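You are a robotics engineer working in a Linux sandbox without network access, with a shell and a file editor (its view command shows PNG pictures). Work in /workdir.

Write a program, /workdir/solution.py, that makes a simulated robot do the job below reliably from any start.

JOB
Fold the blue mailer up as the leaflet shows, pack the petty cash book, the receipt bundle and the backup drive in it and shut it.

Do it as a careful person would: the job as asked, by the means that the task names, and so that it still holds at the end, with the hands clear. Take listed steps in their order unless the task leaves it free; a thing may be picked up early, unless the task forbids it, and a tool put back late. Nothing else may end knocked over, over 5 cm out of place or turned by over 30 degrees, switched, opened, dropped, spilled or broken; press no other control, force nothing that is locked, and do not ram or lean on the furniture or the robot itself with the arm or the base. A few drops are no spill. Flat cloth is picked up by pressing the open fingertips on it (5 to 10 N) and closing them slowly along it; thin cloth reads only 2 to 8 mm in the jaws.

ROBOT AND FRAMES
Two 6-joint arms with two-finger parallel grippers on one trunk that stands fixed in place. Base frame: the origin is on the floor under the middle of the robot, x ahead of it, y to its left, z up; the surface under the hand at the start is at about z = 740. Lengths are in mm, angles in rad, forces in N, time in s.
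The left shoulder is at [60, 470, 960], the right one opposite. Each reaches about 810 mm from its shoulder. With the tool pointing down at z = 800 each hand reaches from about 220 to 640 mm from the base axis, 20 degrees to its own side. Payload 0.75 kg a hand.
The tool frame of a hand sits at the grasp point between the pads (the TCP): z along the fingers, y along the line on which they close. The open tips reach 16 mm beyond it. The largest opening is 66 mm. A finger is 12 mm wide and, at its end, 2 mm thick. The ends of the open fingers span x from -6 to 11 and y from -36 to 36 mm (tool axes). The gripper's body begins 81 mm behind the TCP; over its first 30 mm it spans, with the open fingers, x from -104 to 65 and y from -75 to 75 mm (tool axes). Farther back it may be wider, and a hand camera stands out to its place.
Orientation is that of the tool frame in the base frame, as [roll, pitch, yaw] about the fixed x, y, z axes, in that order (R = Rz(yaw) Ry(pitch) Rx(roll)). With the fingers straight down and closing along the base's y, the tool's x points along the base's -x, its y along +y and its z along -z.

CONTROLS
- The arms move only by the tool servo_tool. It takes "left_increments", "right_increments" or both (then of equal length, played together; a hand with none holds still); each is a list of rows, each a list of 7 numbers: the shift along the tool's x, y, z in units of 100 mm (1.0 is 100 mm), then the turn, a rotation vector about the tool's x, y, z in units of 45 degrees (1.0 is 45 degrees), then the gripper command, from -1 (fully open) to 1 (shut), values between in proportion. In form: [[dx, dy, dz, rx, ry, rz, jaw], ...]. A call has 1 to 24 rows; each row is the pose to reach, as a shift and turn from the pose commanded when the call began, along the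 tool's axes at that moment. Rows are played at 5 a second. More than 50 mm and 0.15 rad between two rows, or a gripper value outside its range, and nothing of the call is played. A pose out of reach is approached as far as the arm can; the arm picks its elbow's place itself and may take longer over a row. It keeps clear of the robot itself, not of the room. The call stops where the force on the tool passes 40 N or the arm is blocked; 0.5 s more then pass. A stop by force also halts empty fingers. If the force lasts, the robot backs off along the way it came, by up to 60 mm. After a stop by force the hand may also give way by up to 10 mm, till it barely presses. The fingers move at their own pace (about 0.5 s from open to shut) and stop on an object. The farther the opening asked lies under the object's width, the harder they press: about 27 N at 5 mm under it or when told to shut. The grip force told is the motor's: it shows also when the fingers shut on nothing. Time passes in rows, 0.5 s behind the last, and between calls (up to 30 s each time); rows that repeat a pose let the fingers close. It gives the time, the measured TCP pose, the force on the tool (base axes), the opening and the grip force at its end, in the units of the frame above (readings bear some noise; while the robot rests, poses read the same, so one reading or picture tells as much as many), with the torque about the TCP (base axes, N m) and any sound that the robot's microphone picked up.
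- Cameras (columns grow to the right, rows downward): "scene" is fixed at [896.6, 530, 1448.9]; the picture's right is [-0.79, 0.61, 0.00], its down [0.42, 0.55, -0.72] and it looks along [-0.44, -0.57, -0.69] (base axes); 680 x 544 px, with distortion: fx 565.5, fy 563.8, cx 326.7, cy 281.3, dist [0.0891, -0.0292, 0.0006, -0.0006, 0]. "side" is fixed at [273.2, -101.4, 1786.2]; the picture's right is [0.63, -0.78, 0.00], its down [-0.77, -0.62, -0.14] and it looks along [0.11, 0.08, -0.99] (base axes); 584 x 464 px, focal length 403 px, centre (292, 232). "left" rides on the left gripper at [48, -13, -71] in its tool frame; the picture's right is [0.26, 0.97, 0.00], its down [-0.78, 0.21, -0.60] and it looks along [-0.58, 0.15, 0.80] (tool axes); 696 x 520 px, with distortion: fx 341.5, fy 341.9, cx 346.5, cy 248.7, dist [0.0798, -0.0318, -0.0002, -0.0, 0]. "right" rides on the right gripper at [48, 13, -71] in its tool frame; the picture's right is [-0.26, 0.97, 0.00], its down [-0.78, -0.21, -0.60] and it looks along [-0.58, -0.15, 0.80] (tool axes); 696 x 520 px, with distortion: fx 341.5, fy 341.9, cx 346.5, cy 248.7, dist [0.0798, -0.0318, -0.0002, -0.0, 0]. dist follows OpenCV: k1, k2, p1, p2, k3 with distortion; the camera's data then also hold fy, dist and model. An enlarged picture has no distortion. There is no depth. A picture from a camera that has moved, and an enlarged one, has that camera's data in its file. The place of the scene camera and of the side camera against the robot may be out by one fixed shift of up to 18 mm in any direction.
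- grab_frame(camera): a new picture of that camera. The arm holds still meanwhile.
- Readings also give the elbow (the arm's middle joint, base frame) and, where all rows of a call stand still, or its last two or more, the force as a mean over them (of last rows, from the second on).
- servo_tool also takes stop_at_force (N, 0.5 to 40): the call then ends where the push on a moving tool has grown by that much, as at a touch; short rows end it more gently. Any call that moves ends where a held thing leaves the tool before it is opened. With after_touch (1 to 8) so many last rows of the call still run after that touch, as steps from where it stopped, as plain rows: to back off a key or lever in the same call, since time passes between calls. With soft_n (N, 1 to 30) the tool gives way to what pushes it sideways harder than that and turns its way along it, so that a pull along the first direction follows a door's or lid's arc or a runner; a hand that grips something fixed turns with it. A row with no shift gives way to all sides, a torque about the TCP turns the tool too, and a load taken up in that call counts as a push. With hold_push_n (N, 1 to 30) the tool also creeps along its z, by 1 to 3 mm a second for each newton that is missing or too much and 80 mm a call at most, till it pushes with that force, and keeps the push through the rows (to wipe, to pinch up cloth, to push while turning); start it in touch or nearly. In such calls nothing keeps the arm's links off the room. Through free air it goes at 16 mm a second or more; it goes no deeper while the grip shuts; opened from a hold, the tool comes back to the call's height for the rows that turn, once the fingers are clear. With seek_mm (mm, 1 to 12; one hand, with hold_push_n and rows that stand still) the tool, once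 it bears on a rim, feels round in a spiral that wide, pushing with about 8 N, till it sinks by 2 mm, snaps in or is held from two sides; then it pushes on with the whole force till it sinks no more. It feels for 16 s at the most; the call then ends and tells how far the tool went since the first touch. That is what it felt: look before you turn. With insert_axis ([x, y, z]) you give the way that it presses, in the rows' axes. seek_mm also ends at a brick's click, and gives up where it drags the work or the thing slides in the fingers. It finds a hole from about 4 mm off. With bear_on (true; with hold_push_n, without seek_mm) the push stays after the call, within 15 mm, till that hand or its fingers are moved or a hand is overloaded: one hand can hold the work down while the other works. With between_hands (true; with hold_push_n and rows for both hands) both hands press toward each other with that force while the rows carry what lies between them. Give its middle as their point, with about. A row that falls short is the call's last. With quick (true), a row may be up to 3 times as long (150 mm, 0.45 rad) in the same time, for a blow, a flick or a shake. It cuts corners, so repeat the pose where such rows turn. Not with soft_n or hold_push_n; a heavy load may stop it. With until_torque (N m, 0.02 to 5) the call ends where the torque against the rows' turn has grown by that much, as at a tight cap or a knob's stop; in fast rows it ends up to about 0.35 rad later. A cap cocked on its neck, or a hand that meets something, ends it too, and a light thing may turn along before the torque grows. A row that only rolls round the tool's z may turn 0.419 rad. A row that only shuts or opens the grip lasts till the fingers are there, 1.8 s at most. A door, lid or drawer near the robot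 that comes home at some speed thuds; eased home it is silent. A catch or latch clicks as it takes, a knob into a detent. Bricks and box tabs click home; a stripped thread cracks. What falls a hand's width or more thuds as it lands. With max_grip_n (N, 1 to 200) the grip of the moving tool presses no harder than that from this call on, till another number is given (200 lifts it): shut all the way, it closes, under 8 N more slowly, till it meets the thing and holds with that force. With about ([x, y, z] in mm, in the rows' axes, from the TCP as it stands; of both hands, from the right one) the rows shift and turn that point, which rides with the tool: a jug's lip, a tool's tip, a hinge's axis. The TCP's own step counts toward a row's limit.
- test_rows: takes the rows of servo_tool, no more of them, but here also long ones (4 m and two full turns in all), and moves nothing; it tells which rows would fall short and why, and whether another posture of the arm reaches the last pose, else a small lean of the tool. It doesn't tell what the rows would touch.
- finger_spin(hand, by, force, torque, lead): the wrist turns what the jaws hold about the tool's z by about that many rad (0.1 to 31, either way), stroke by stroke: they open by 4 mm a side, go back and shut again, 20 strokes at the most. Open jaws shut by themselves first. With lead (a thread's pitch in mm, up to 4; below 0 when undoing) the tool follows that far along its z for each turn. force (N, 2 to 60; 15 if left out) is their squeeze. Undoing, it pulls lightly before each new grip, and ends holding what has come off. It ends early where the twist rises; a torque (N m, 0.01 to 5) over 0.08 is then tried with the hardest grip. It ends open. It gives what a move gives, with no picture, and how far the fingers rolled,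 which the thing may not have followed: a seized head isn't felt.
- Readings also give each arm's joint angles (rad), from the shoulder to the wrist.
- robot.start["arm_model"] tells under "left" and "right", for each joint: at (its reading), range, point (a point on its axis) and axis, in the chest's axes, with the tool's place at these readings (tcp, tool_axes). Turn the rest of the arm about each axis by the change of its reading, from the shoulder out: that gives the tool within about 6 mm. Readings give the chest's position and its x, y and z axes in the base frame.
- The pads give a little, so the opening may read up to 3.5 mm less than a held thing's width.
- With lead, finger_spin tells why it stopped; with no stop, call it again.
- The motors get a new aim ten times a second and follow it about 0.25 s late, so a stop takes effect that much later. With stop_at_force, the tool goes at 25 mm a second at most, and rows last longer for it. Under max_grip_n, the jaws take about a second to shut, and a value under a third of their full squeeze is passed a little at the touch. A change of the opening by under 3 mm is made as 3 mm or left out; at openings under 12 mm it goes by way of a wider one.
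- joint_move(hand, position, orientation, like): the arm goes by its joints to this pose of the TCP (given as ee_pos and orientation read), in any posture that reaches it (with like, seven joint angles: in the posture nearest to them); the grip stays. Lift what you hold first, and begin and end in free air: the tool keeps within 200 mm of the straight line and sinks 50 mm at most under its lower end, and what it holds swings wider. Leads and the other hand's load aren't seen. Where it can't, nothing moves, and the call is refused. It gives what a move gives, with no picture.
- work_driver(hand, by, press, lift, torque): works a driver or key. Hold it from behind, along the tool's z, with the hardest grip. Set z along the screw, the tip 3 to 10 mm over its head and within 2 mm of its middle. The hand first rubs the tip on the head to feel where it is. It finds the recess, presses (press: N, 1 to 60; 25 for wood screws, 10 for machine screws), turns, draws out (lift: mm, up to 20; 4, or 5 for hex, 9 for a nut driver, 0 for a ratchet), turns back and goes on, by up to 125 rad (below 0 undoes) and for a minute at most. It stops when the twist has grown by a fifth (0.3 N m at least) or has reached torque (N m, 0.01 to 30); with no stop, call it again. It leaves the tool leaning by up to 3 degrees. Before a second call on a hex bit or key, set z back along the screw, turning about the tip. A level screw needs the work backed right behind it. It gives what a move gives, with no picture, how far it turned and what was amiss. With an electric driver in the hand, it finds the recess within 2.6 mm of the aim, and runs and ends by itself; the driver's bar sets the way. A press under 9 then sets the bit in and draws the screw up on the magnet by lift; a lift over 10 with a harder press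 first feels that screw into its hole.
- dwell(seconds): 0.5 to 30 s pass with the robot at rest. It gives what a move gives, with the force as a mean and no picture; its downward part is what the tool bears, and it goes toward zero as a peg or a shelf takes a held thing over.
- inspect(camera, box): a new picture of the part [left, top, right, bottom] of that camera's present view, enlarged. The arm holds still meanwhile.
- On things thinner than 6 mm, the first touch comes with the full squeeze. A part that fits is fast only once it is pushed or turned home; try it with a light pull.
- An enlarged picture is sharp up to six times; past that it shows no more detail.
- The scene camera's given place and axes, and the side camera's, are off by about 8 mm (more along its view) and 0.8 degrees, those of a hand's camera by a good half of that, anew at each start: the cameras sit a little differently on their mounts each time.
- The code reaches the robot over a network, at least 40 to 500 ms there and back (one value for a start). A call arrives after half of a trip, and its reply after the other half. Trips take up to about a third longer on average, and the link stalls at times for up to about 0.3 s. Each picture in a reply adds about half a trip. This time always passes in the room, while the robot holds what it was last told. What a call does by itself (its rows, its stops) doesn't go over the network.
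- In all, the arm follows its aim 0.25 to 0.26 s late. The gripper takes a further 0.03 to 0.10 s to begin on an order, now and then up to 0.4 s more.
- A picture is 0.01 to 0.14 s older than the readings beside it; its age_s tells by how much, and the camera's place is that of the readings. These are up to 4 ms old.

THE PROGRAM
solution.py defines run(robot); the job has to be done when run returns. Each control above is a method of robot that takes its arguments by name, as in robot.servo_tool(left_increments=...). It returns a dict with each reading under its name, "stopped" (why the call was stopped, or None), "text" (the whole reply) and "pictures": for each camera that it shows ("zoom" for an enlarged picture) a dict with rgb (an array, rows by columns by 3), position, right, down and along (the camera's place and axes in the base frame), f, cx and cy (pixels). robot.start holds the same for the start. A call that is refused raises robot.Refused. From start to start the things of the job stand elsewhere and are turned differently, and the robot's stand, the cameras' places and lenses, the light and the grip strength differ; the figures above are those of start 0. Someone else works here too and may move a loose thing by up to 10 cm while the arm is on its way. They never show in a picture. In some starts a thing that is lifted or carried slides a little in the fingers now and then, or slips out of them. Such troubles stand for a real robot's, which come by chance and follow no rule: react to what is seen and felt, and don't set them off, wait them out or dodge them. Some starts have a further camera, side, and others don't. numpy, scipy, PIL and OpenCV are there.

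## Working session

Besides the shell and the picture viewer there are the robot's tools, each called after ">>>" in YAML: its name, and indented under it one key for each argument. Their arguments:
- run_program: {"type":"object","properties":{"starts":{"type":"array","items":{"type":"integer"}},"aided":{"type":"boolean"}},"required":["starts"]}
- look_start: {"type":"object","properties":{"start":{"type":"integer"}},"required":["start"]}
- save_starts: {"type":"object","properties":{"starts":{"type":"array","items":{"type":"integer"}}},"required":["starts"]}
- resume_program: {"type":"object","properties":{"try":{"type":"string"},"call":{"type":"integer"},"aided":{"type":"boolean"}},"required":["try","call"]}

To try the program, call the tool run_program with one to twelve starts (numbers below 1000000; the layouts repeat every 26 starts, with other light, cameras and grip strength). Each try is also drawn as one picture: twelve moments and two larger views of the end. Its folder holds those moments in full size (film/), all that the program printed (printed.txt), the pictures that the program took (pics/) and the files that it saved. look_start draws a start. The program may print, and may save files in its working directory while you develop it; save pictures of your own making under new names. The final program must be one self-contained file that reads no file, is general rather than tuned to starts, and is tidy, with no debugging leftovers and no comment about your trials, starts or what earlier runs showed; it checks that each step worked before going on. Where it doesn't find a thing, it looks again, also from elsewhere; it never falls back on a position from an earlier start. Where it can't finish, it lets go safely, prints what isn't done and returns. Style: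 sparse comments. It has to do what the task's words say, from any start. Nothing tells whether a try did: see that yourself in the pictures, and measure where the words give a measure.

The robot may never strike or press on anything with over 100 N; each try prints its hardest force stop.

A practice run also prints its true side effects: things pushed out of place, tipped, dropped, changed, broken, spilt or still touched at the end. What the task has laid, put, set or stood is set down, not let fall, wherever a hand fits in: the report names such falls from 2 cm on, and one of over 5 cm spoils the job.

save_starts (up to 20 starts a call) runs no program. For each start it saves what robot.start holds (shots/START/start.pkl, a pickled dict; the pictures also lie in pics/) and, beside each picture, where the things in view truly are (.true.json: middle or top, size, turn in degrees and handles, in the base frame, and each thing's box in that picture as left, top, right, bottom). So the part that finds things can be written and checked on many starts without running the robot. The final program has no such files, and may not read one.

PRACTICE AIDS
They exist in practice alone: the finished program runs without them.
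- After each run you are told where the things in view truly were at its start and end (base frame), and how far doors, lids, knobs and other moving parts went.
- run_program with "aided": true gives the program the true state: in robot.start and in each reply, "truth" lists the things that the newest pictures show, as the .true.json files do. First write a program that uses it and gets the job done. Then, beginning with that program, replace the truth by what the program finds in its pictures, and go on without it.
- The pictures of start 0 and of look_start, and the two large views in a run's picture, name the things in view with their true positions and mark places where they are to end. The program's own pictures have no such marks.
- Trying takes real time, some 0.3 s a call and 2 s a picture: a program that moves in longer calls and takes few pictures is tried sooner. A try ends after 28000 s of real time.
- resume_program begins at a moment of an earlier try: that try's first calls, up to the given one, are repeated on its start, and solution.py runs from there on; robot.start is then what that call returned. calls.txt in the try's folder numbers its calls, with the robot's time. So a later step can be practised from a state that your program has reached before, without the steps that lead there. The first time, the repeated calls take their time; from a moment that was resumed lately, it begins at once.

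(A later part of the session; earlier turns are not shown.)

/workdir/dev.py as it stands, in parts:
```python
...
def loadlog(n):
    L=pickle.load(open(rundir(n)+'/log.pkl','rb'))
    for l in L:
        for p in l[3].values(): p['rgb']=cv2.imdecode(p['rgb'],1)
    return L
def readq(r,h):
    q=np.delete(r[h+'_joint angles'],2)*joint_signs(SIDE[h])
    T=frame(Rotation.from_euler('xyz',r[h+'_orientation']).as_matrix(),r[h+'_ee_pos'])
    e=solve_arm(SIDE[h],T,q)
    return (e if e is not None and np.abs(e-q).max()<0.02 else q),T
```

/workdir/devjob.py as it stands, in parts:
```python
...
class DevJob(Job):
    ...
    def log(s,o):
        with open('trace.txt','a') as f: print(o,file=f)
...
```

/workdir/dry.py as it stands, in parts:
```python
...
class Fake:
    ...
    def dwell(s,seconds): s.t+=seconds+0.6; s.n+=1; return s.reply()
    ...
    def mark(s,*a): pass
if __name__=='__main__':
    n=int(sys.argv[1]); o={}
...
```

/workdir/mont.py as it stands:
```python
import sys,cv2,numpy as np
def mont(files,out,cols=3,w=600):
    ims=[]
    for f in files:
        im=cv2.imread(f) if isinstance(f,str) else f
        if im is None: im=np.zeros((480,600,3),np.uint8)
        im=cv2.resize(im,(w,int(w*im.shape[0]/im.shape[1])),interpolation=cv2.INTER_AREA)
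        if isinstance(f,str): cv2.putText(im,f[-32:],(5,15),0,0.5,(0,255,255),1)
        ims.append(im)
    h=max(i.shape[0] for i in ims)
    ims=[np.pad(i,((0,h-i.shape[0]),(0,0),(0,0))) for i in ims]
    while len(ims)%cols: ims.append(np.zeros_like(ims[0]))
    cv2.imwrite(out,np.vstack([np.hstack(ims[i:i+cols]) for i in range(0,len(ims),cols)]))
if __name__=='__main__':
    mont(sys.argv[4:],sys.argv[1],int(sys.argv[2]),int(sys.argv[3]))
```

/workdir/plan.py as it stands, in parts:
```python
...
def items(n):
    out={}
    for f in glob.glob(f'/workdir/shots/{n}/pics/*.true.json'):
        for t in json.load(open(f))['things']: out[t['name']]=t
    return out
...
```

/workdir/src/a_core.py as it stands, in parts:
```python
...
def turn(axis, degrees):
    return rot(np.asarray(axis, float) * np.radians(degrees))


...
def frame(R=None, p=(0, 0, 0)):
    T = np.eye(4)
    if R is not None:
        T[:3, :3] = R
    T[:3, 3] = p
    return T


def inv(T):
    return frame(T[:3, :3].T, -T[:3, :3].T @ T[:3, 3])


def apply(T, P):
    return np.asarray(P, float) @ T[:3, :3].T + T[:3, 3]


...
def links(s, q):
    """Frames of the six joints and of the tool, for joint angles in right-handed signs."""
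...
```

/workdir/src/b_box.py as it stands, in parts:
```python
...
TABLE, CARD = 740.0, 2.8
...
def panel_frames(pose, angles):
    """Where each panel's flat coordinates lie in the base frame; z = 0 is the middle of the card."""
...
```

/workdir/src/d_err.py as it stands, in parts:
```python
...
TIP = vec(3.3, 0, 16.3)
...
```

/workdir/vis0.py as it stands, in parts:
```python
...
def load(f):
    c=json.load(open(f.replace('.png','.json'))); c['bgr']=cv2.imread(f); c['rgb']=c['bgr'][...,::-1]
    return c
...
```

```bash
cd /workdir && cat > ob.py <<'E'
from dev import *
def loadobs(run):
    d=glob.glob(f'/workdir/runs/*{run}')[0]; L=pickle.load(open(d+'/log.pkl','rb')); O=pickle.load(open(d+'/obs.pkl','rb'))
    return L,O
def pics(L,o):
    out=[]
    for l in L[o['calls'][0]:o['calls'][1]]:
        for c,p in l[3].items(): out.append((l[1]['camera'],{**p,'rgb':cv2.imdecode(p['rgb'],1)},l[2]))
    return out
if __name__=='__main__':
    L,O=loadobs(sys.argv[1])
    if len(sys.argv)==2:
        print(' | '.join(f"{i} {o['tag'].strip()}" for i,o in enumerate(O))); sys.exit()
    cams=sys.argv[3].split(',') if len(sys.argv)>3 else ['scene','side','left','right']; rows=[]; w=int(sys.argv[4]) if len(sys.argv)>4 else 480
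    for i in sys.argv[2].split(','):
        o=O[int(i)]; r=[]
        for c,p,_ in pics(L,o):
            if c in cams:
                im=cv2.resize(p['rgb'][...,::-1],(w,w*3//4),interpolation=cv2.INTER_AREA); cv2.putText(im,f"{i} {o['tag'].strip()} {c}",(4,16),0,0.5,(0,255,255),1); r.append(im)
        while len(r)<len(cams): r.append(np.zeros_like(r[0]))
        rows.append(np.hstack(r))
    cv2.imwrite('tmp/ob.png',np.vstack(rows))
E
python3 ob.py 036_start2; python3 ob.py 036_start17;  python3 ob.py 036_start4
```

```text
0 cal | 1 items | 2 items | 3 items | 4 items | 5 shift | 6 shift | 7 pry | 8 pried | 9 held | 10 pry | 11 wing | 12 caught | 13 top | 14 shift | 15 shift | 16 pry | 17 pried | 18 held | 19 pry | 20 caught | 21 top | 22 ear | 23 flat | 24 front | 25 front held | 26 the front wall | 27 back | 28 back held | 29 the back wall | 30 earFL held | 31 an ear | 32 earBL held | 33 an ear | 34 held floor | 35 earFR held | 36 an ear | 37 earBR held | 38 an ear | 39 pry | 40 pried | 41 held | 42 pry | 43 roll | 44 roll | 45 roll | 46 pinched | 47 rolled | 48 failed
0 cal | 1 items | 2 items | 3 items | 4 items | 5 shift | 6 shift | 7 pry | 8 pried | 9 held | 10 pry | 11 pried | 12 held | 13 pry | 14 pried | 15 held | 16 pry | 17 wing | 18 caught | 19 top | 20 shift | 21 shift | 22 pry | 23 pried | 24 held | 25 pry | 26 caught | 27 top | 28 ear | 29 flat | 30 front | 31 front held | 32 the front wall | 33 back | 34 back held | 35 the back wall | 36 earFL held | 37 an ear | 38 earBL held | 39 an ear | 40 held floor | 41 earFR held | 42 an ear | 43 earBR held | 44 an ear | 45 pry | 46 pried | 47 held | 48 pry | 49 roll | 50 roll | 51 roll | 52 pinched | 53 rolled | 54 failed
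0 cal | 1 items | 2 items | 3 items | 4 items | 5 shift | 6 shift | 7 pry | 8 pried | 9 held | 10 pry | 11 pried | 12 held | 13 pry | 14 pried | 15 held | 16 pry | 17 wing | 18 caught | 19 top | 20 shift | 21 shift | 22 pry | 23 pried | 24 held | 25 pry | 26 caught | 27 top | 28 ear | 29 flat | 30 front | 31 front held | 32 the front wall | 33 back | 34 back held | 35 the back wall | 36 earFL held | 37 an ear | 38 earBL held | 39 an ear | 40 held floor | 41 earFR held | 42 an ear | 43 earBR held | 44 an ear | 45 pry | 46 pried | 47 held | 48 pry | 49 roll | 50 roll | 51 roll | 52 pinched | 53 rolled | 54 failed
```

```bash
cd /workdir && python3 ob.py 036_start2 42,44,45,47 scene,side,left,right 500
```

```text
(no output)
```

View /workdir/tmp/ob.png

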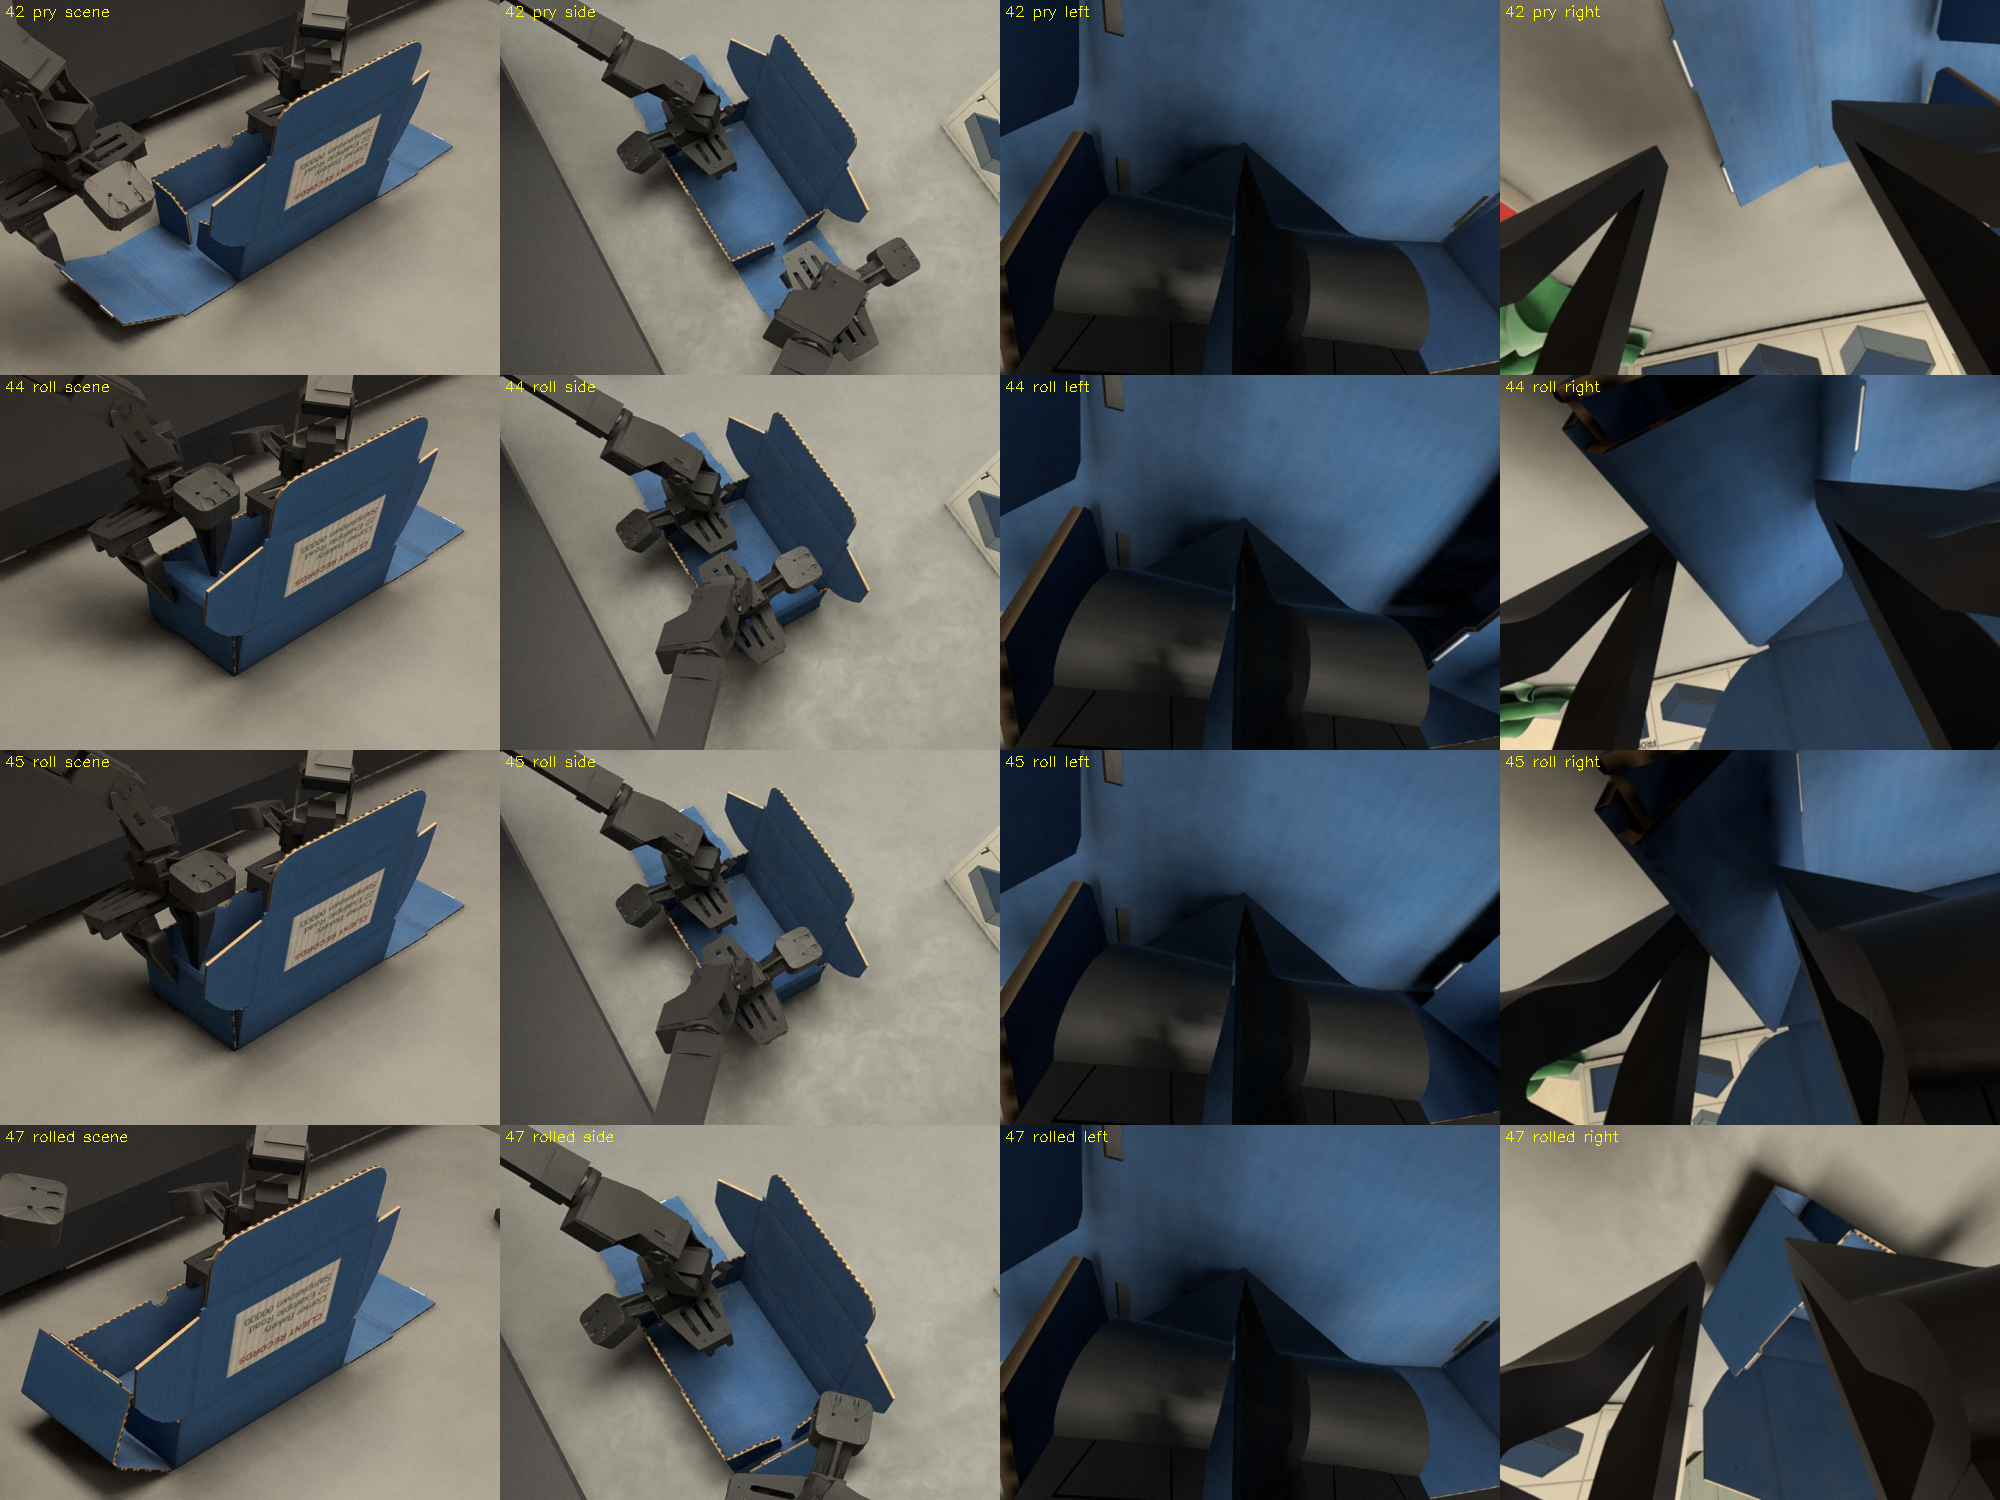

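```bash
cd /workdir && python3 ob.py 036_start4 50,52 scene,right 900; python3 - <<'E'
from ob import *
for run in ('036_start2','036_start4','036_start17'):
    L,O=loadobs(run)
    for o in O:
        if o['tag'].strip() in('roll','pinched'):
            r=L[o['calls'][0]][2]; q,_=readq(r,'right'); T=links(-1,q+np.radians(o['error']['right'][:6]))[-1]
            W=inv(frame(turn(Z,(o['place']+o['gauge'])[2]),(*(o['place']+o['gauge'])[:2],TABLE))); w=r['right_gripper_width']
            a=o['angles']; F=panel_frames(frame(None,Z*2.1),a)
            print(o['tag'],[apply(W@T,TIP+Y*k*w/2).round(1) for k in(1,-1)],'grip',r['right_finger_force'],{k:a[k] for k in('outerR','topR','innerR','front','back')},'hinge',apply(F['innerR'],(0,-184.2,0)),'edge',apply(F['innerR'],(0,-251.5,0)))
    print([l[2]['text'][-200:] for l in L[-30:] if 'ound' in l[2].get('text','') or 'click' in l[2].get('text','')])
E
```

```text
Traceback (most recent call last):
  File "<stdin>", line 6, in <module>
  File "/workdir/dev.py", line 34, in readq
    q=np.delete(r[h+'_joint angles'],2)*joint_signs(SIDE[h])
                ~^^^^^^^^^^^^^^^^^^^
KeyError: 'right_joint angles'
```

View /workdir/tmp/ob.png

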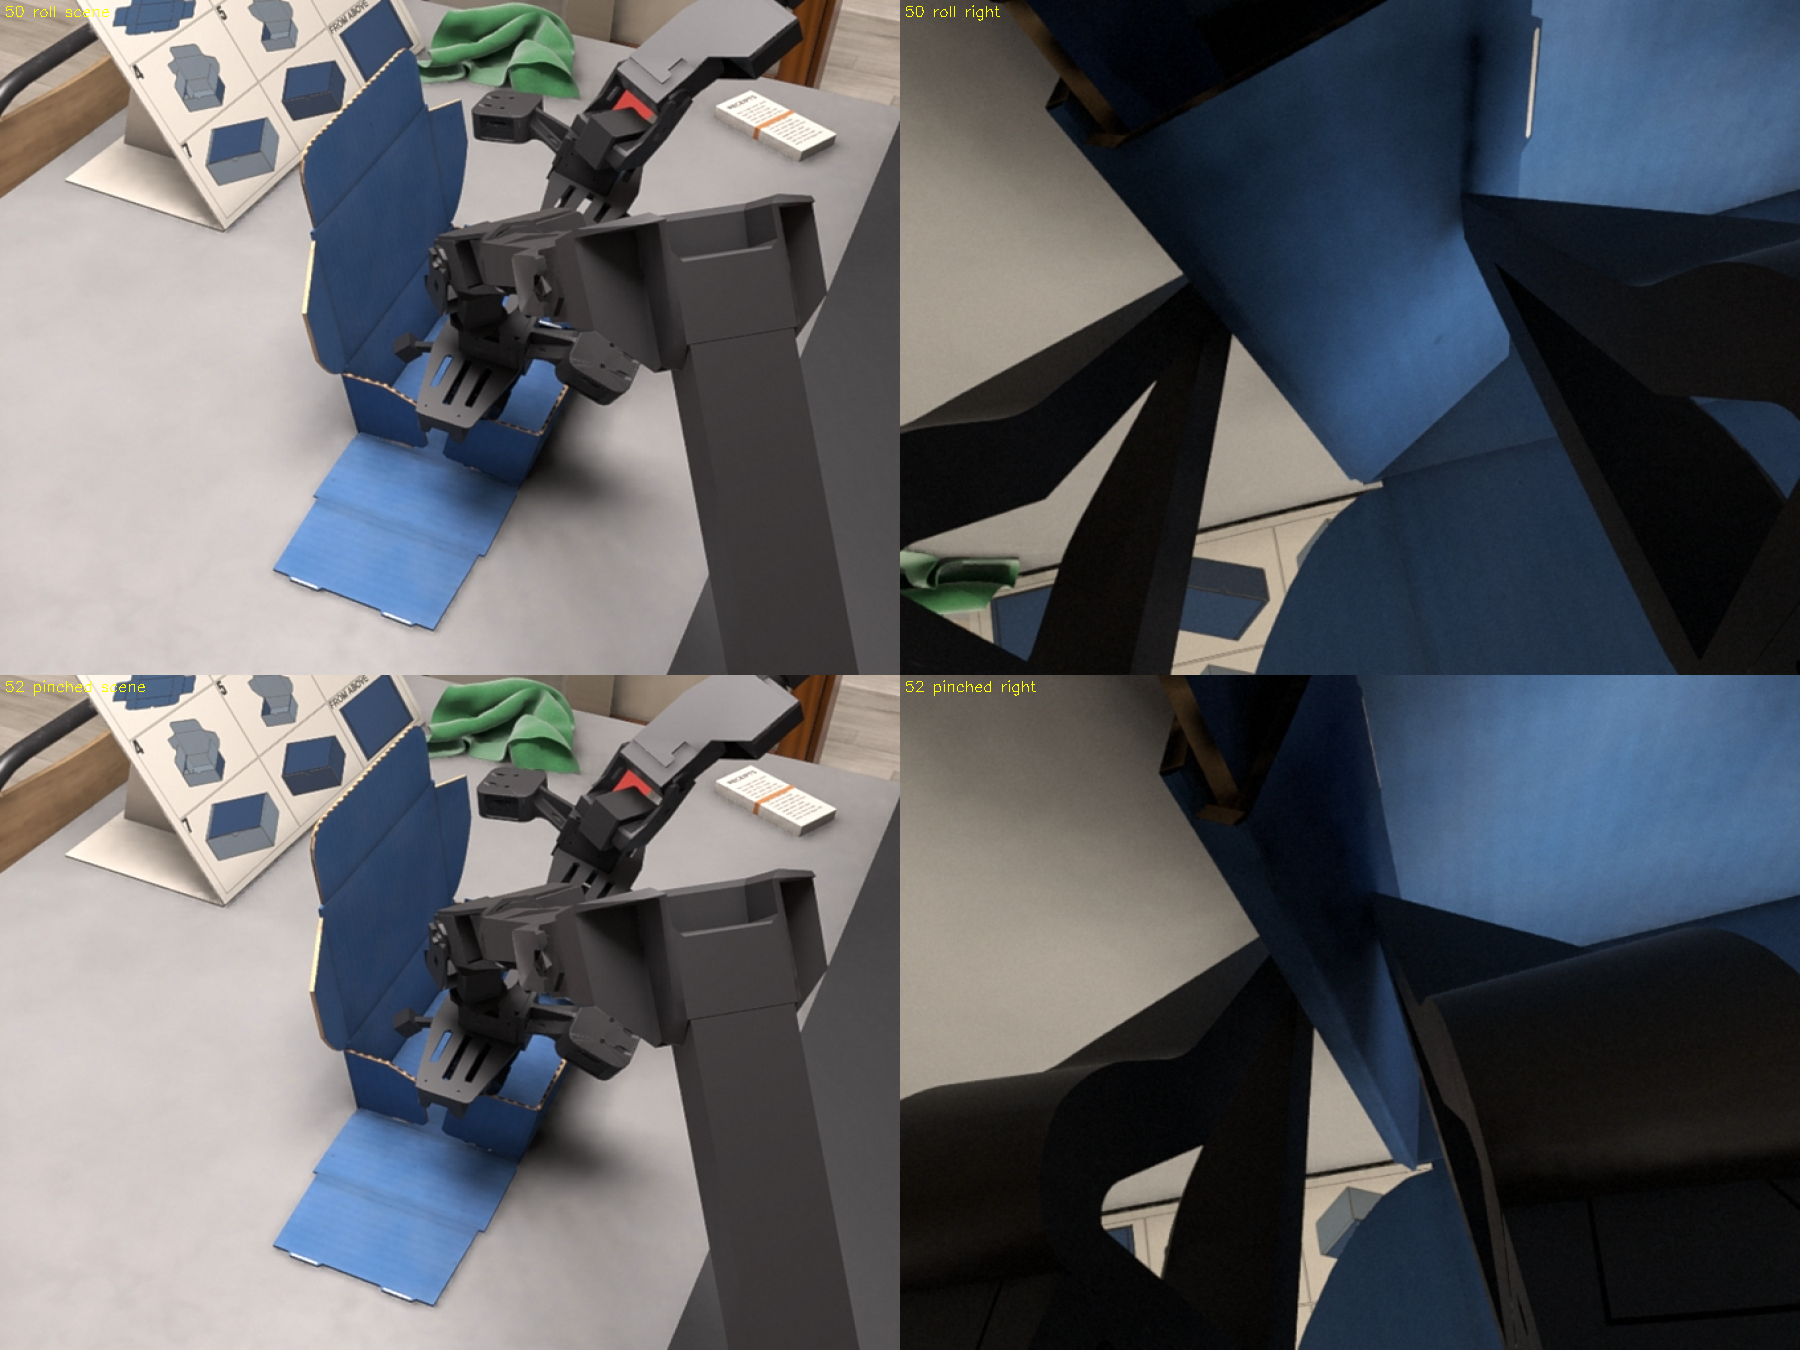

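```bash
cd /workdir && cat >> ob.py <<'E'
E
python3 - <<'E'
from ob import *
for run in ('036_start2','036_start4','036_start17'):
    L,O=loadobs(run)
    for o in O:
        if o['tag'].strip() in('roll','pinched'):
            r=L[o['calls'][0]-1][2]
            if 'right_joint angles' not in r: continue
            q,_=readq(r,'right'); T=links(-1,q+np.radians(o['error']['right'][:6]))[-1]
            W=inv(frame(turn(Z,(o['place']+o['gauge'])[2]),(*(o['place']+o['gauge'])[:2],TABLE))); w=r['right_gripper_width']
            a=o['angles']; F=panel_frames(frame(None,Z*2.1),a)
            print(o['tag'],[apply(W@T,TIP+Y*k*w/2).round(1) for k in(1,-1)],'grip',r['right_finger_force'],{k:a[k] for k in('outerR','topR','innerR','front','back')},'hinge',apply(F['innerR'],(0,-184.2,0))[1:],'edge',apply(F['innerR'],(0,-251.5,0))[1:])
    print([l[2]['text'][-200:] for l in L[-40:] if 'ound' in l[2].get('text','') or 'click' in l[2].get('text','')])
print(L[-10][2].keys(), L[-10][2]['text'])
E
cat sim2d.py s1.py | head -120
```

```text
  roll [array([ -21.1, -112.8,  104.4]), array([ -21.3, -153.4,   72.4])] grip 0.1 {'outerR': 68.0, 'topR': 44.2, 'innerR': 15.1, 'front': 85.2, 'back': 77.7} hinge [-131.54   72.46] edge [-90.76 126.  ]
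  roll [array([-20. , -59.2,  56.2]), array([ -20.4, -113. ,   51.7])] grip 0.0 {'outerR': 90.6, 'topR': 51.1, 'innerR': 64.9, 'front': 85.1, 'back': 78.7} hinge [-102.16   75.37] edge [-41.99  45.24]
  roll [array([-18.9, -85.6,  45. ]), array([ -19. , -111.2,   44.2])] grip 26.8 {'outerR': 89.2, 'topR': 41.9, 'innerR': 108.2, 'front': 85.0, 'back': 79.5} hinge [-104.73   76.29] edge [-70.37  18.42]
  pinched [array([-18.7, -89.5,  44.6]), array([ -18.9, -111. ,   43.9])] grip 27.0 {'outerR': 89.5, 'topR': 42.8, 'innerR': 113.1, 'front': 85.0, 'back': 80.3} hinge [-104.26   76.2 ] edge [-76.24  15.01]
[]
  roll [array([ -19.5, -112.3,  104.8]), array([ -19.7, -153.8,   72.6])] grip 0.7 {'outerR': 67.6, 'topR': 48.7, 'innerR': 14.3, 'front': 80.0, 'back': 78.1} hinge [-131.54   72.08] edge [-87.74 123.18]
  roll [array([-17.9, -60.2,  56. ]), array([ -18.2, -113.4,   51.6])] grip 0.1 {'outerR': 91.4, 'topR': 53.2, 'innerR': 63.9, 'front': 80.3, 'back': 79.3} hinge [-100.99   75.08] edge [-41.85  42.96]
  roll [array([-17.4, -87.7,  46.1]), array([ -17.6, -111.8,   45.3])] grip 27.6 {'outerR': 89.5, 'topR': 44.7, 'innerR': 111.9, 'front': 80.7, 'back': 80.4} hinge [-104.09   76.04] edge [-76.83  14.51]
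  pinched [array([-17.4, -95.1,  45.5]), array([ -17.5, -112.1,   45.1])] grip 27.7 {'outerR': 90.0, 'topR': 50.0, 'innerR': 120.1, 'front': 81.8, 'back': 81.8} hinge [-103.01   75.54] edge [-91.44   9.24]
[]
  roll [array([ -21.5, -114.1,  104.3]), array([ -21.7, -155.1,   71.9])] grip 0.1 {'outerR': 59.0, 'topR': 55.5, 'innerR': 15.8, 'front': 81.0, 'back': 77.3} hinge [-140.98   67.52] edge [-97.45 118.85]
  roll [array([-21.1, -58.7,  56.3]), array([ -21. , -112.1,   52.2])] grip 0.0 {'outerR': 91.6, 'topR': 45.3, 'innerR': 70.7, 'front': 81.0, 'back': 78.3} hinge [-101.34   75.79] edge [-41.69  44.61]
  roll [array([-19.7, -83.5,  46.7]), array([ -19.9, -109.9,   45.8])] grip 28.1 {'outerR': 89.3, 'topR': 38.6, 'innerR': 110.1, 'front': 81.1, 'back': 79.3} hinge [-104.9    76.54] edge [-69.24  19.47]
  pinched [array([-19.6, -88.5,  46.3]), array([ -19.8, -109.6,   45.6])] grip 30.6 {'outerR': 89.6, 'topR': 42.7, 'innerR': 114.3, 'front': 81.2, 'back': 80.5} hinge [-104.14   76.2 ] edge [-77.41  14.44]
[]
dict_keys(['stopped', 'text', 'time', 'left_ee_pos', 'left_orientation', 'left_force', 'left_moment', 'left_gripper_width', 'left_finger_force', 'left_joint angles', 'left_elbow', 'right_ee_pos', 'right_orientation', 'right_force', 'right_moment', 'right_gripper_width', 'right_finger_force', 'right_joint angles', 'right_elbow', "right joints allow a turn about the tool's z of", 'chest position', 'chest axes', 'truth']) time: 640.2
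left_ee_pos: [383.7, 53.2, 761.8]
left_orientation: [2.922, -0.037, -0.049]
left_force: [1.2, 0.2, 25.9]
left_moment: [0.0, 0.04, -0.02]
left_gripper_width: 0.0
left_finger_force: 24.9
left_joint angles: [0.864, 0.761, 0.0, 1.452, 0.18, 0.75, -2.452]
left_elbow: [222.0, 280.1, 1136.2]
right_ee_pos: [384.7, -110.7, 856.9]
right_orientation: [-3.07, 0.306, -3.051]
right_force: [0.1, -1.0, -4.2]
right_moment: [0.15, -0.05, 0.05]
right_gripper_width: 33.4
right_finger_force: 0.0
right_joint angles: [0.949, 0.487, 0.0, 1.607, -0.349, 0.929, 1.063]
right_elbow: [173.0, -313.0, 1197.0]
right joints allow a turn about the tool's z of: [1.92, -4.014]
chest position: [-0.3, 0.1, 959.9]
chest axes: [[1.0, 0.0, 0.0003], [0.0, 1.0, 0.0], [-0.0003, 0.0, 1.0]]
import numpy as np, cv2
from scipy.optimize import minimize
R2=lambda a:np.array([[np.cos(a),-np.sin(a)],[np.sin(a),np.cos(a)]])
def ccw(P):
    P=np.array(P,float); return P if cv2.contourArea(P.astype(np.float32),True)>0 else P[::-1]
def depth(poly,P):
    e=np.roll(poly,-1,0)-poly; n=np.c_[e[:,1],-e[:,0]]; n/=np.linalg.norm(n,axis=1)[:,None]
    d=P@n.T-(n*poly).sum(1); i=d.argmax(1); return -d[np.arange(len(P)),i],n[i]
class Chain:
    def __init__(s,origin,a0,lengths,k,q,mu,hi=None,static=()):
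        s.o,s.a0,s.L,s.k,s.mu=np.array(origin,float),np.radians(a0),lengths,np.array(k)*1000.,mu
        s.q=np.radians(q); s.rest=s.q.copy(); s.hi=np.radians(hi if hi is not None else [999]*len(q)); s.static=[ccw(p) for p in static]; s.F=np.zeros(2)
    def rects(s,q):
        p,a,out=s.o,s.a0,[]
        for L,x in zip(s.L,q):
            a=a+x; R=R2(a); out.append(np.array([[0,-1.4],[L,-1.4],[L,1.4],[0,1.4]])@R.T+p); p=p+R[:,0]*L
        return out
    def contacts(s,q,polys):
        C=[]
        for i,r in enumerate(s.rects(q)):
            for j,P in enumerate(polys):
                d,n=depth(P,r)
                C+=[(i,j,r[m],n[m],d[m]) for m in np.flatnonzero(d>-1.0)]
                d,n=depth(r,P)
                C+=[(i,j,P[m],-n[m],d[m]) for m in np.flatnonzero(d>-1.0)]
        return C
    def jac(s,q,i,p):
        J=np.zeros((2,len(q)))
        for m,r in enumerate(s.rects(q)[:i+1]):
            d=p-(r[0]+r[3])/2; J[:,m]=(-d[1],d[0])
        return J
    def step(s,old,new,dt):
        old,new=old+s.static,new+s.static; C=s.contacts(s.q,old); rows=[]
        for i,j,p,n,d in C:
            A=np.linalg.lstsq(np.c_[old[j],np.ones(len(old[j]))],new[j],rcond=None)[0]; v=np.r_[p,1]@A-p
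            J=s.jac(s.q,i,p); t=np.array([-n[1],n[0]]); rows.append((d+n@v,-n@J,-t@v,t@J,s.mu if j<len(old)-len(s.static) else 0.4,n,t,j))
        x=np.zeros(len(s.q)); K=15.
        if rows: d0,Jn,t0,Jt,mu=[np.array([r[k] for r in rows]) for k in range(5)]
        else: d0=t0=mu=np.zeros(0); Jn=Jt=np.zeros((0,len(x)))
        N=K*np.maximum(np.array([c[4] for c in C]),0) if C else d0; damp=s.k*0.03/dt
        for it in range(6):
            def f(x):
                e=s.q+x-s.rest; d=np.maximum(d0+Jn@x,0); t=t0+Jt@x; r=np.sqrt(t*t+1e-4); h=np.maximum(s.q+x-s.hi,0)
                return (0.5*(s.k*e*e+damp*x*x+5e4*h*h).sum()+0.5*K*d@d+(mu*N*r).sum(), s.k*e+damp*x+5e4*h+K*d@Jn+(mu*N*t/r)@Jt)
            x=minimize(f,x,jac=True,method='BFGS',options={'gtol':1e-2,'maxiter':40}).x; N=0.5*N+0.5*K*np.maximum(d0+Jn@x,0)
        x=x*min(1,0.03/(np.abs(x).max()+1e-9)); s.q=s.q+x; s.N=N.sum()
        th=np.radians(11); up=np.minimum(0.6*s.q,s.q-th*0.9); dn=s.q+th
        s.rest+=dt/2.5*(np.maximum(up-s.rest,0)-np.maximum(s.rest-dn,0))
def hand(tip,axis,gap,kind='y'):
    """tip = inner corner of the finger on the right of `axis`... both fingers and the rail"""
    z=np.array([np.cos(np.radians(axis)),np.sin(np.radians(axis))]); y=np.array([-z[1],z[0]]); c=np.array(tip)-y*gap/2
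    T=lambda P:ccw([c+y*a+z*b for a,b in P]); g=gap/2
    if kind=='x': return [T([(-5.3,0),(5.3,0),(30,-60),(25,-91),(-25,-91),(-30,-60)])]
    F=[(g,0),(g+2,0),(g+20,-36),(g+22,-60),(g+22,-91),(g+3.5,-91),(g+2.5,-36)]
    return [T(F),T([(-a,b) for a,b in F]),T([(-75,-92),(75,-92),(75,-113),(-75,-113)])]
def play(ch,way,make,x0,speed=20,name='tmp/m.png',log=True):
    ims=[]; way=np.array(way,float)
    for a,b in zip(way,way[1:]):
        n=int(max(np.abs(b-a).max()*1.3/0.5,8)); dt=0.5/speed
        for i in range(n): ch.step(make(a+(b-a)*i/n),make(a+(b-a)*(i+1)/n),dt)
        if log: print(b,np.degrees(ch.q).round(),'rest',np.degrees(ch.rest).round(),'N',round(ch.N,1))
        im=np.full((200,260,3),255,np.uint8); D=lambda P:np.c_[P[:,0]-x0,195-P[:,1]].round().astype(np.int32)
        for P in make(b)+ch.static: cv2.fillPoly(im,[D(P)],(90,90,90))
        for P in ch.rects(ch.q): cv2.fillPoly(im,[D(P)],(200,80,0))
        ims.append(im)
    while len(ims)%6: ims.append(im*0)
    cv2.imwrite(name,np.vstack([np.hstack(ims[i:i+6]) for i in range(0,len(ims),6)]))
from sim2d import *
import sys
def make0(e):
    def make(p):
        t=np.radians(p[2]); lower=p[:2]+e+p[3]*np.array([np.cos(t),-np.sin(t)])
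        return hand(lower,-90-p[2],p[3])
    return make
def trial(g,mu,e,way,name,log):
    ch=Chain((108.3,1.4),0,[69,6.9,67.3],[.23]*3,[0,g/2,g/2],mu,hi=[90.5,92,92],static=[[(0,0),(400,0),(400,-30),(0,-30)]])
    ez=3+67*np.sin(np.radians(g)); ev=184+67*np.cos(np.radians(g)); z=max(ez-15,4)
    W=[(ev+16,z,50,0),(ev,z,50,0)]+way
    cross=[]; st=ch.step
    def step(*a):
        st(*a); r=ch.rects(ch.q)[2]; tip=(r[1]+r[2])/2
        if tip[0]<106.4 and not cross: cross.append(round(tip[1]))
    ch.step=step
    play(ch,W,make0(np.array(e,float)),40,name=name,log=log); print(g,mu,e,np.degrees(ch.q).round(),'cross z',cross)
way=[(222,40,50,0),(198,66,50,0),(170,88,48,0),(140,101,44,20),(112,104,38,52),(88,100,34,62),(68,86,24,56),(58,68,12,56),(60,52,4,52),(70,38,0,42),(86,29,0,25),(100,26,0,10)]
trial(28,0.8,(0,0),way,'tmp/m.png',True)
for g,mu,e in((18,1.1,(3,3)),(18,0.6,(-3,-3)),(35,0.5,(3,-3)),(35,1.1,(-3,3))): trial(g,mu,e,way,'tmp/a.png',False)
```

```bash
cd /workdir && cat > solution.py <<'E'
import time
def run(robot):
    t=time.time(); robot.dwell(seconds=6); print('wall',round(t%1000),round(time.time()%1000))
E
for s in 0 3 13 15; do echo "#### $s"; grep  'pried\|held\|shift\|FAIL\|front' runs/036_start$s/trace.txt | cut -c1-130; done
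```

```text
#### 0
118 shift [327 29 -4.3] 
136 shift [330 17 0.2] 
169   pried [332 19 0.2]  |l m[ 0  1 -1] F[-1  2 -3] w17
176   held [332 19 0.2]  |l m[ 1 -1  5] F[-3  2 -3] w0
204   pried [333 19 -0.2]  |l m[1 0 3] F[-1  2 -3] w0
210   held [333 19 -0.2]  |l m[ 2 -1  5] F[ 8 -5 -2] w0
237   pried [333 20 -0.3] wingL=24 |l m[ 2 11 -6] F[ 0  4 -4] w34
244   held [333 20 -0.5] wingL=28 |l m[ 3  9 -2] F[ 2  2 -3] w34
333 shift [332 21 0.0] wingL=14
349 shift [397 1 -0.4] 
387   pried [398 3 -0.3] earFL=48 |l m[-1  5  0] F[-3  8  0] w39
394   held [398 3 -0.3] earFL=51 |l m[-1  2  3] F[-3  4  1] w39
424   top [398 3 -0.3] front=62 earFL=55 |l m[-1  0  1] F[-7  1  5] w2
MARK frontstart call 282
432 front [398 2 -0.3] front=34 earFL=30
FAIL walls t=445 Blocked stopped in row 23 (left hand): the force on the tool passed its limit at 40 N (the readings are from afte
445   failed [438 -8 -9.3] TILT1 front=69 |l m[0 0 0] F[ 5 -6 -2] w66 |r m[0 0 0] F[2 0 0] w0
#### 3
92 shift [311 -55 32.4] 
110 shift [324 -1 7.9] 
122 shift [327 3 6.5] 
146   pried [329 5 6.2]  |l m[ 1 -1  2] F[ 0  0 -3] w20
151   held [329 5 6.2]  |l m[ 1 -2  4] F[ 3 -1 -3] w0
171   pried [331 6 5.2]  |l m[1 0 1] F[ 0  0 -3] w12
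176   held [331 6 5.2]  |l m[ 1 -1  4] F[ 5 -2 -2] w0
196   pried [331 8 4.6]  |l m[0 0 2] F[ 4 -2 -3] w13
200   held [331 8 4.6]  |l m[0 0 4] F[ 5 -3 -4] w0
221   pried [332 9 4.0] wingL=26 |l m[ 1  8 -5] F[-3  5 -4] w35
226   held [332 9 3.8] wingL=30 |l m[ 2  6 -2] F[ 1  1 -3] w35
294 shift [330 12 5.5] wingL=15
307 shift [392 4 0.8] 
336   pried [393 4 1.0] earFL=48 |l m[0 5 1] F[-3  7  1] w37
341   held [393 4 1.0]  |l m[0 3 3] F[-3  4  2] w37
365   top [393 4 1.0] front=63 earFL=55 |l m[0 0 0] F[-6  0  4] w2
MARK frontstart call 317
371 front [393 4 1.0] front=34 earFL=30
388   front held [425 -3 -13.4] front=94 |l m[-10  -8   0] F[-18   7  11] w66
396 the front wall [425 -3 -13.6] front=52
398 front [425 -3 -13.6] 
FAIL walls t=407 Blocked stopped in row 18 (left hand): the force on the tool passed its limit at 40 N (the readings are from afte
407   failed [459 -17 -20.1] front=73 earFL=18 |l m[0 0 0] F[ 7 -8 -4] w66 |r m[0 0 0] F[ 0  0 -1] w0
#### 13
106 shift [266 -111 21.3] 
129 shift [325 -7 8.6] 
144 shift [331 1 6.1] 
175   pried [332 2 5.8]  |l m[0 0 1] F[ 4 -3 -2] w17
181   held [332 2 5.8]  |l m[ 1 -2  6] F[ 4 -3 -4] w0
207   pried [332 3 5.2] wingL=3 |l m[ 1 -1  3] F[ 2  0 -2] w22
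213   held [332 3 5.2]  |l m[ 2 -2  6] F[ 6 -4 -2] w0
236   pried [333 4 4.8] wingL=28 |l m[ 1  7 -4] F[-1  4 -4] w38
242   held [333 4 4.8] wingL=32 |l m[ 2  5 -1] F[-2  3 -2] w39
323 shift [333 6 4.8] wingL=16
339 shift [399 3 0.7] 
374   pried [400 5 0.7] earFL=50 |l m[1 3 1] F[-1  5 -1] w41
380   held [400 5 0.7] earFL=53 |l m[1 0 4] F[-1  3  0] w41
410   top [400 5 0.7] front=62 earFL=56 |l m[ 0 -1 -1] F[-6  2  2] w2
MARK frontstart call 295
418 front [400 5 0.7] front=34 earFL=31
432   front held [441 -7 -12.0] TILT1 front=75 |l m[-17 -13   9] F[ 0 -1  0] w66
442 the front wall [444 -8 -12.3] front=56
446 front [444 -8 -12.3] 
463   front held [444 -8 -12.2]  |l m[-18 -18  14] F[-5  4  1] w66
473 the front wall [444 -8 -12.3] 
478 front [444 -8 -12.3] 
496   front held [444 -8 -12.2]  |l m[-19 -18  15] F[-3  3  2] w66
506 the front wall [444 -8 -12.3] 
FAIL walls t=506 Failed the front wall would not stay folded raise_walls:972 repeat:985
#### 15
105 shift [335 11 -2.2] 
121 shift [336 13 2.4] 
151   pried [339 16 2.1] wingL=27 |l m[ 3 10 -4] F[ 1  4 -6] w32
157   held [339 16 2.1] wingL=12 |l m[2 6 0] F[ 1  0 -3] w31
235 shift [339 15 2.1] wingL=15
249 shift [401 4 0.4] 
282   pried [403 5 0.5] earFL=47 |l m[-1  5  0] F[-5 10  4] w44
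288   held [403 5 0.5] earFL=50 |l m[-1  2  3] F[-4  6  3] w43
316   top [403 5 0.4] front=63 earFL=56 |l m[-1 -1  2] F[-7  2  5] w2
MARK frontstart call 236
323 front [403 5 0.3] front=34 earFL=31
FAIL walls t=335 Blocked stopped in row 1 (left hand): the force on the tool passed its limit at 40 N (the readings are from after
335   failed [441 -7 -13.2] TILT1 front=75 |l m[0 0 0] F[ 2 -3 -2] w66 |r m[0 0 0] F[-2 -3  1] w0
```

>>> resume_program:
  try: "036_start2"
  call: 1

```text
start 2: the program ran to its end; ended at 9 s after 1 calls; force stops 0; side effects: none; picture: runs/037_start2/film.png
truly, at the start (base frame, mm): blue mailer middle [264.0, 54.0, 741.0], turned -69.0 degrees; petty cash book middle [600.0, -235.0, 748.0], turned 26.0 degrees; blue mailer inside top [268.0, 55.0, 743.0], turned -69.0 degrees; receipt bundle middle [402.0, -329.0, 748.0], turned -112.0 degrees; backup drive middle [633.0, 212.0, 748.0], turned -52.0 degrees; blue mailer back wall middle [358.0, 91.0, 741.0], turned to -0.0 degrees (shut 90.0, open 0.0); blue mailer left back ear middle [308.0, 216.0, 741.0], turned to 0.0 degrees (shut 90.0, open 0.0); blue mailer lid middle [451.0, 126.0, 741.0], turned to 0.0 degrees (shut 90.0, open 0.0); blue mailer left outer wall middle [212.0, 187.0, 741.0], turned to 0.0 degrees (shut 90.0, open 0.0); blue mailer left lid wing middle [407.0, 242.0, 741.0], turned to 0.0 degrees (shut 90.0, open 0.0); blue mailer right back ear middle [406.0, -36.0, 741.0], turned to 0.0 degrees (shut 90.0, open 0.0); blue mailer left wall top middle [198.0, 223.0, 741.0], turned to 0.0 degrees (shut 90.0, open 0.0); blue mailer right lid wing middle [496.0, 12.0, 741.0], turned to 0.0 degrees (shut 90.0, open 0.0); blue mailer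 front wall middle [170.0, 17.0, 741.0], turned to 0.0 degrees (shut 90.0, open 0.0); blue mailer right outer wall middle [316.0, -79.0, 741.0], turned to 0.0 degrees (shut 90.0, open 0.0); blue mailer right inner wall middle [343.0, -149.0, 741.0], turned to 0.0 degrees (shut 90.0, open 0.0)
truly, at the end (base frame, mm): blue mailer middle [264.0, 54.0, 741.0], turned -69.0 degrees; petty cash book middle [600.0, -235.0, 748.0], turned 26.0 degrees; blue mailer inside top [268.0, 55.0, 743.0], turned -69.0 degrees; receipt bundle middle [402.0, -329.0, 748.0], turned -112.0 degrees; backup drive middle [633.0, 212.0, 748.0], turned -52.0 degrees; blue mailer left lid wing middle [407.0, 242.0, 741.0], turned to 0.0 degrees (shut 90.0, open 0.0); blue mailer left back ear middle [308.0, 216.0, 741.0], turned to 0.0 degrees (shut 90.0, open 0.0); blue mailer left inner wall middle [185.0, 257.0, 741.0], turned to 0.0 degrees (shut 90.0, open 0.0); blue mailer right inner wall middle [343.0, -149.0, 741.0], turned to 0.0 degrees (shut 90.0, open 0.0); blue mailer right wall top middle [329.0, -115.0, 741.0], turned to 0.0 degrees (shut 90.0, open 0.0); blue mailer right outer wall middle [316.0, -79.0, 741.0], turned to 0.0 degrees (shut 90.0, open 0.0); blue mailer left wall top middle [198.0, 223.0, 741.0], turned to 0.0 degrees (shut 90.0, open 0.0); blue mailer right front ear middle [220.0, -108.0, 741.0], turned to -0.0 degrees (shut 90.0, open 0.0); blue mailer left outer wall middle [212.0, 187.0, 741.0], turned to 0.0 degrees (shut 90.0, open 0.0); blue mailer right back ear middle [406.0, -36.0, 741.0], turned to 0.0 degrees (shut 90.0, open 0.0); blue mailer lid middle [451.0, 126.0, 741.0], turned to 0.0 degrees (shut 90.0, open 0.0)
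truly, parts that move: blue mailer back wall turns from 90 (shut) to 0 (open) degrees: -0 at the start, -0 to -0 on the way, -0 at the end; blue mailer left back ear turns from 90 (shut) to 0 (open) degrees: 0 at the start, 0 to 0 on the way, 0 at the end; blue mailer lid turns from 90 (shut) to 0 (open) degrees: 0 at the start, 0 to 0 on the way, 0 at the end; blue mailer left outer wall turns from 90 (shut) to 0 (open) degrees: 0 at the start, 0 to 0 on the way, 0 at the end; blue mailer left lid wing turns from 90 (shut) to 0 (open) degrees: 0 at the start, 0 to 0 on the way, 0 at the end; blue mailer right back ear turns from 90 (shut) to 0 (open) degrees: 0 at the start, 0 to 0 on the way, 0 at the end; blue mailer left wall top turns from 90 (shut) to 0 (open) degrees: 0 at the start, 0 to 0 on the way, 0 at the end; blue mailer right lid wing turns from 90 (shut) to 0 (open) degrees: 0 at the start, 0 to 0 on the way, 0 at the end
wall 670 696
```

>>> resume_program:
  try: "036_start4"
  call: 1

```text
start 4: the program ran to its end; ended at 9 s after 1 calls; force stops 0; side effects: none; picture: runs/038_start4/film.png
truly, at the start (base frame, mm): blue mailer middle [277.0, 47.0, 741.0], turned -112.0 degrees; petty cash book middle [635.0, -228.0, 748.0], turned -174.0 degrees; blue mailer inside top [280.0, 46.0, 743.0], turned -112.0 degrees; receipt bundle middle [464.0, -291.0, 748.0], turned -89.0 degrees; backup drive middle [544.0, 246.0, 748.0], turned -127.0 degrees; blue mailer left outer wall middle [330.0, 180.0, 741.0], turned to 0.0 degrees (shut 90.0, open 0.0); blue mailer left wall top middle [344.0, 215.0, 741.0], turned to 0.0 degrees (shut 90.0, open 0.0); blue mailer left back ear middle [420.0, 135.0, 741.0], turned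 to 0.0 degrees (shut 90.0, open 0.0); blue mailer left inner wall middle [358.0, 249.0, 741.0], turned to 0.0 degrees (shut 90.0, open 0.0); blue mailer left front ear middle [235.0, 210.0, 741.0], turned to -0.0 degrees (shut 90.0, open 0.0); blue mailer right back ear middle [318.0, -115.0, 741.0], turned to 0.0 degrees (shut 90.0, open 0.0); blue mailer right outer wall middle [223.0, -85.0, 741.0], turned to 0.0 degrees (shut 90.0, open 0.0); blue mailer right wall top middle [209.0, -121.0, 741.0], turned to 0.0 degrees (shut 90.0, open 0.0); blue mailer right inner wall middle [195.0, -155.0, 741.0], turned to 0.0 degrees (shut 90.0, open 0.0); blue mailer back wall middle [370.0, 9.0, 741.0], turned to -0.0 degrees (shut 90.0, open 0.0); blue mailer front wall middle [183.0, 85.0, 741.0], turned to 0.0 degrees (shut 90.0, open 0.0)
truly, at the end (base frame, mm): blue mailer middle [277.0, 47.0, 741.0], turned -112.0 degrees; petty cash book middle [635.0, -228.0, 748.0], turned -174.0 degrees; blue mailer inside top [280.0, 46.0, 743.0], turned -112.0 degrees; receipt bundle middle [464.0, -291.0, 748.0], turned -89.0 degrees; backup drive middle [544.0, 246.0, 748.0], turned -127.0 degrees; blue mailer left inner wall middle [358.0, 249.0, 741.0], turned to 0.0 degrees (shut 90.0, open 0.0); blue mailer left wall top middle [344.0, 215.0, 741.0], turned to 0.0 degrees (shut 90.0, open 0.0); blue mailer left front ear middle [235.0, 210.0, 741.0], turned to -0.0 degrees (shut 90.0, open 0.0); blue mailer left outer wall middle [330.0, 180.0, 741.0], turned to 0.0 degrees (shut 90.0, open 0.0); blue mailer right back ear middle [318.0, -115.0, 741.0], turned to 0.0 degrees (shut 90.0, open 0.0); blue mailer right outer wall middle [223.0, -85.0, 741.0], turned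 to 0.0 degrees (shut 90.0, open 0.0); blue mailer right wall top middle [209.0, -121.0, 741.0], turned to 0.0 degrees (shut 90.0, open 0.0); blue mailer right inner wall middle [195.0, -155.0, 741.0], turned to 0.0 degrees (shut 90.0, open 0.0); blue mailer right lid wing middle [417.0, -143.0, 741.0], turned to 0.0 degrees (shut 90.0, open 0.0); blue mailer left back ear middle [420.0, 135.0, 741.0], turned to 0.0 degrees (shut 90.0, open 0.0); blue mailer back wall middle [370.0, 9.0, 741.0], turned to -0.0 degrees (shut 90.0, open 0.0)
truly, parts that move: blue mailer left outer wall turns from 90 (shut) to 0 (open) degrees: 0 at the start, 0 to 0 on the way, 0 at the end; blue mailer left wall top turns from 90 (shut) to 0 (open) degrees: 0 at the start, 0 to 0 on the way, 0 at the end; blue mailer left back ear turns from 90 (shut) to 0 (open) degrees: 0 at the start, 0 to 0 on the way, 0 at the end; blue mailer left inner wall turns from 90 (shut) to 0 (open) degrees: 0 at the start, 0 to 0 on the way, 0 at the end; blue mailer left front ear turns from 90 (shut) to 0 (open) degrees: -0 at the start, -0 to -0 on the way, -0 at the end; blue mailer right back ear turns from 90 (shut) to 0 (open) degrees: 0 at the start, 0 to 0 on the way, 0 at the end; blue mailer right outer wall turns from 90 (shut) to 0 (open) degrees: 0 at the start, 0 to 0 on the way, 0 at the end; blue mailer right wall top turns from 90 (shut) to 0 (open) degrees: 0 at the start, 0 to 0 on the way, 0 at the end
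wall 777 806
```

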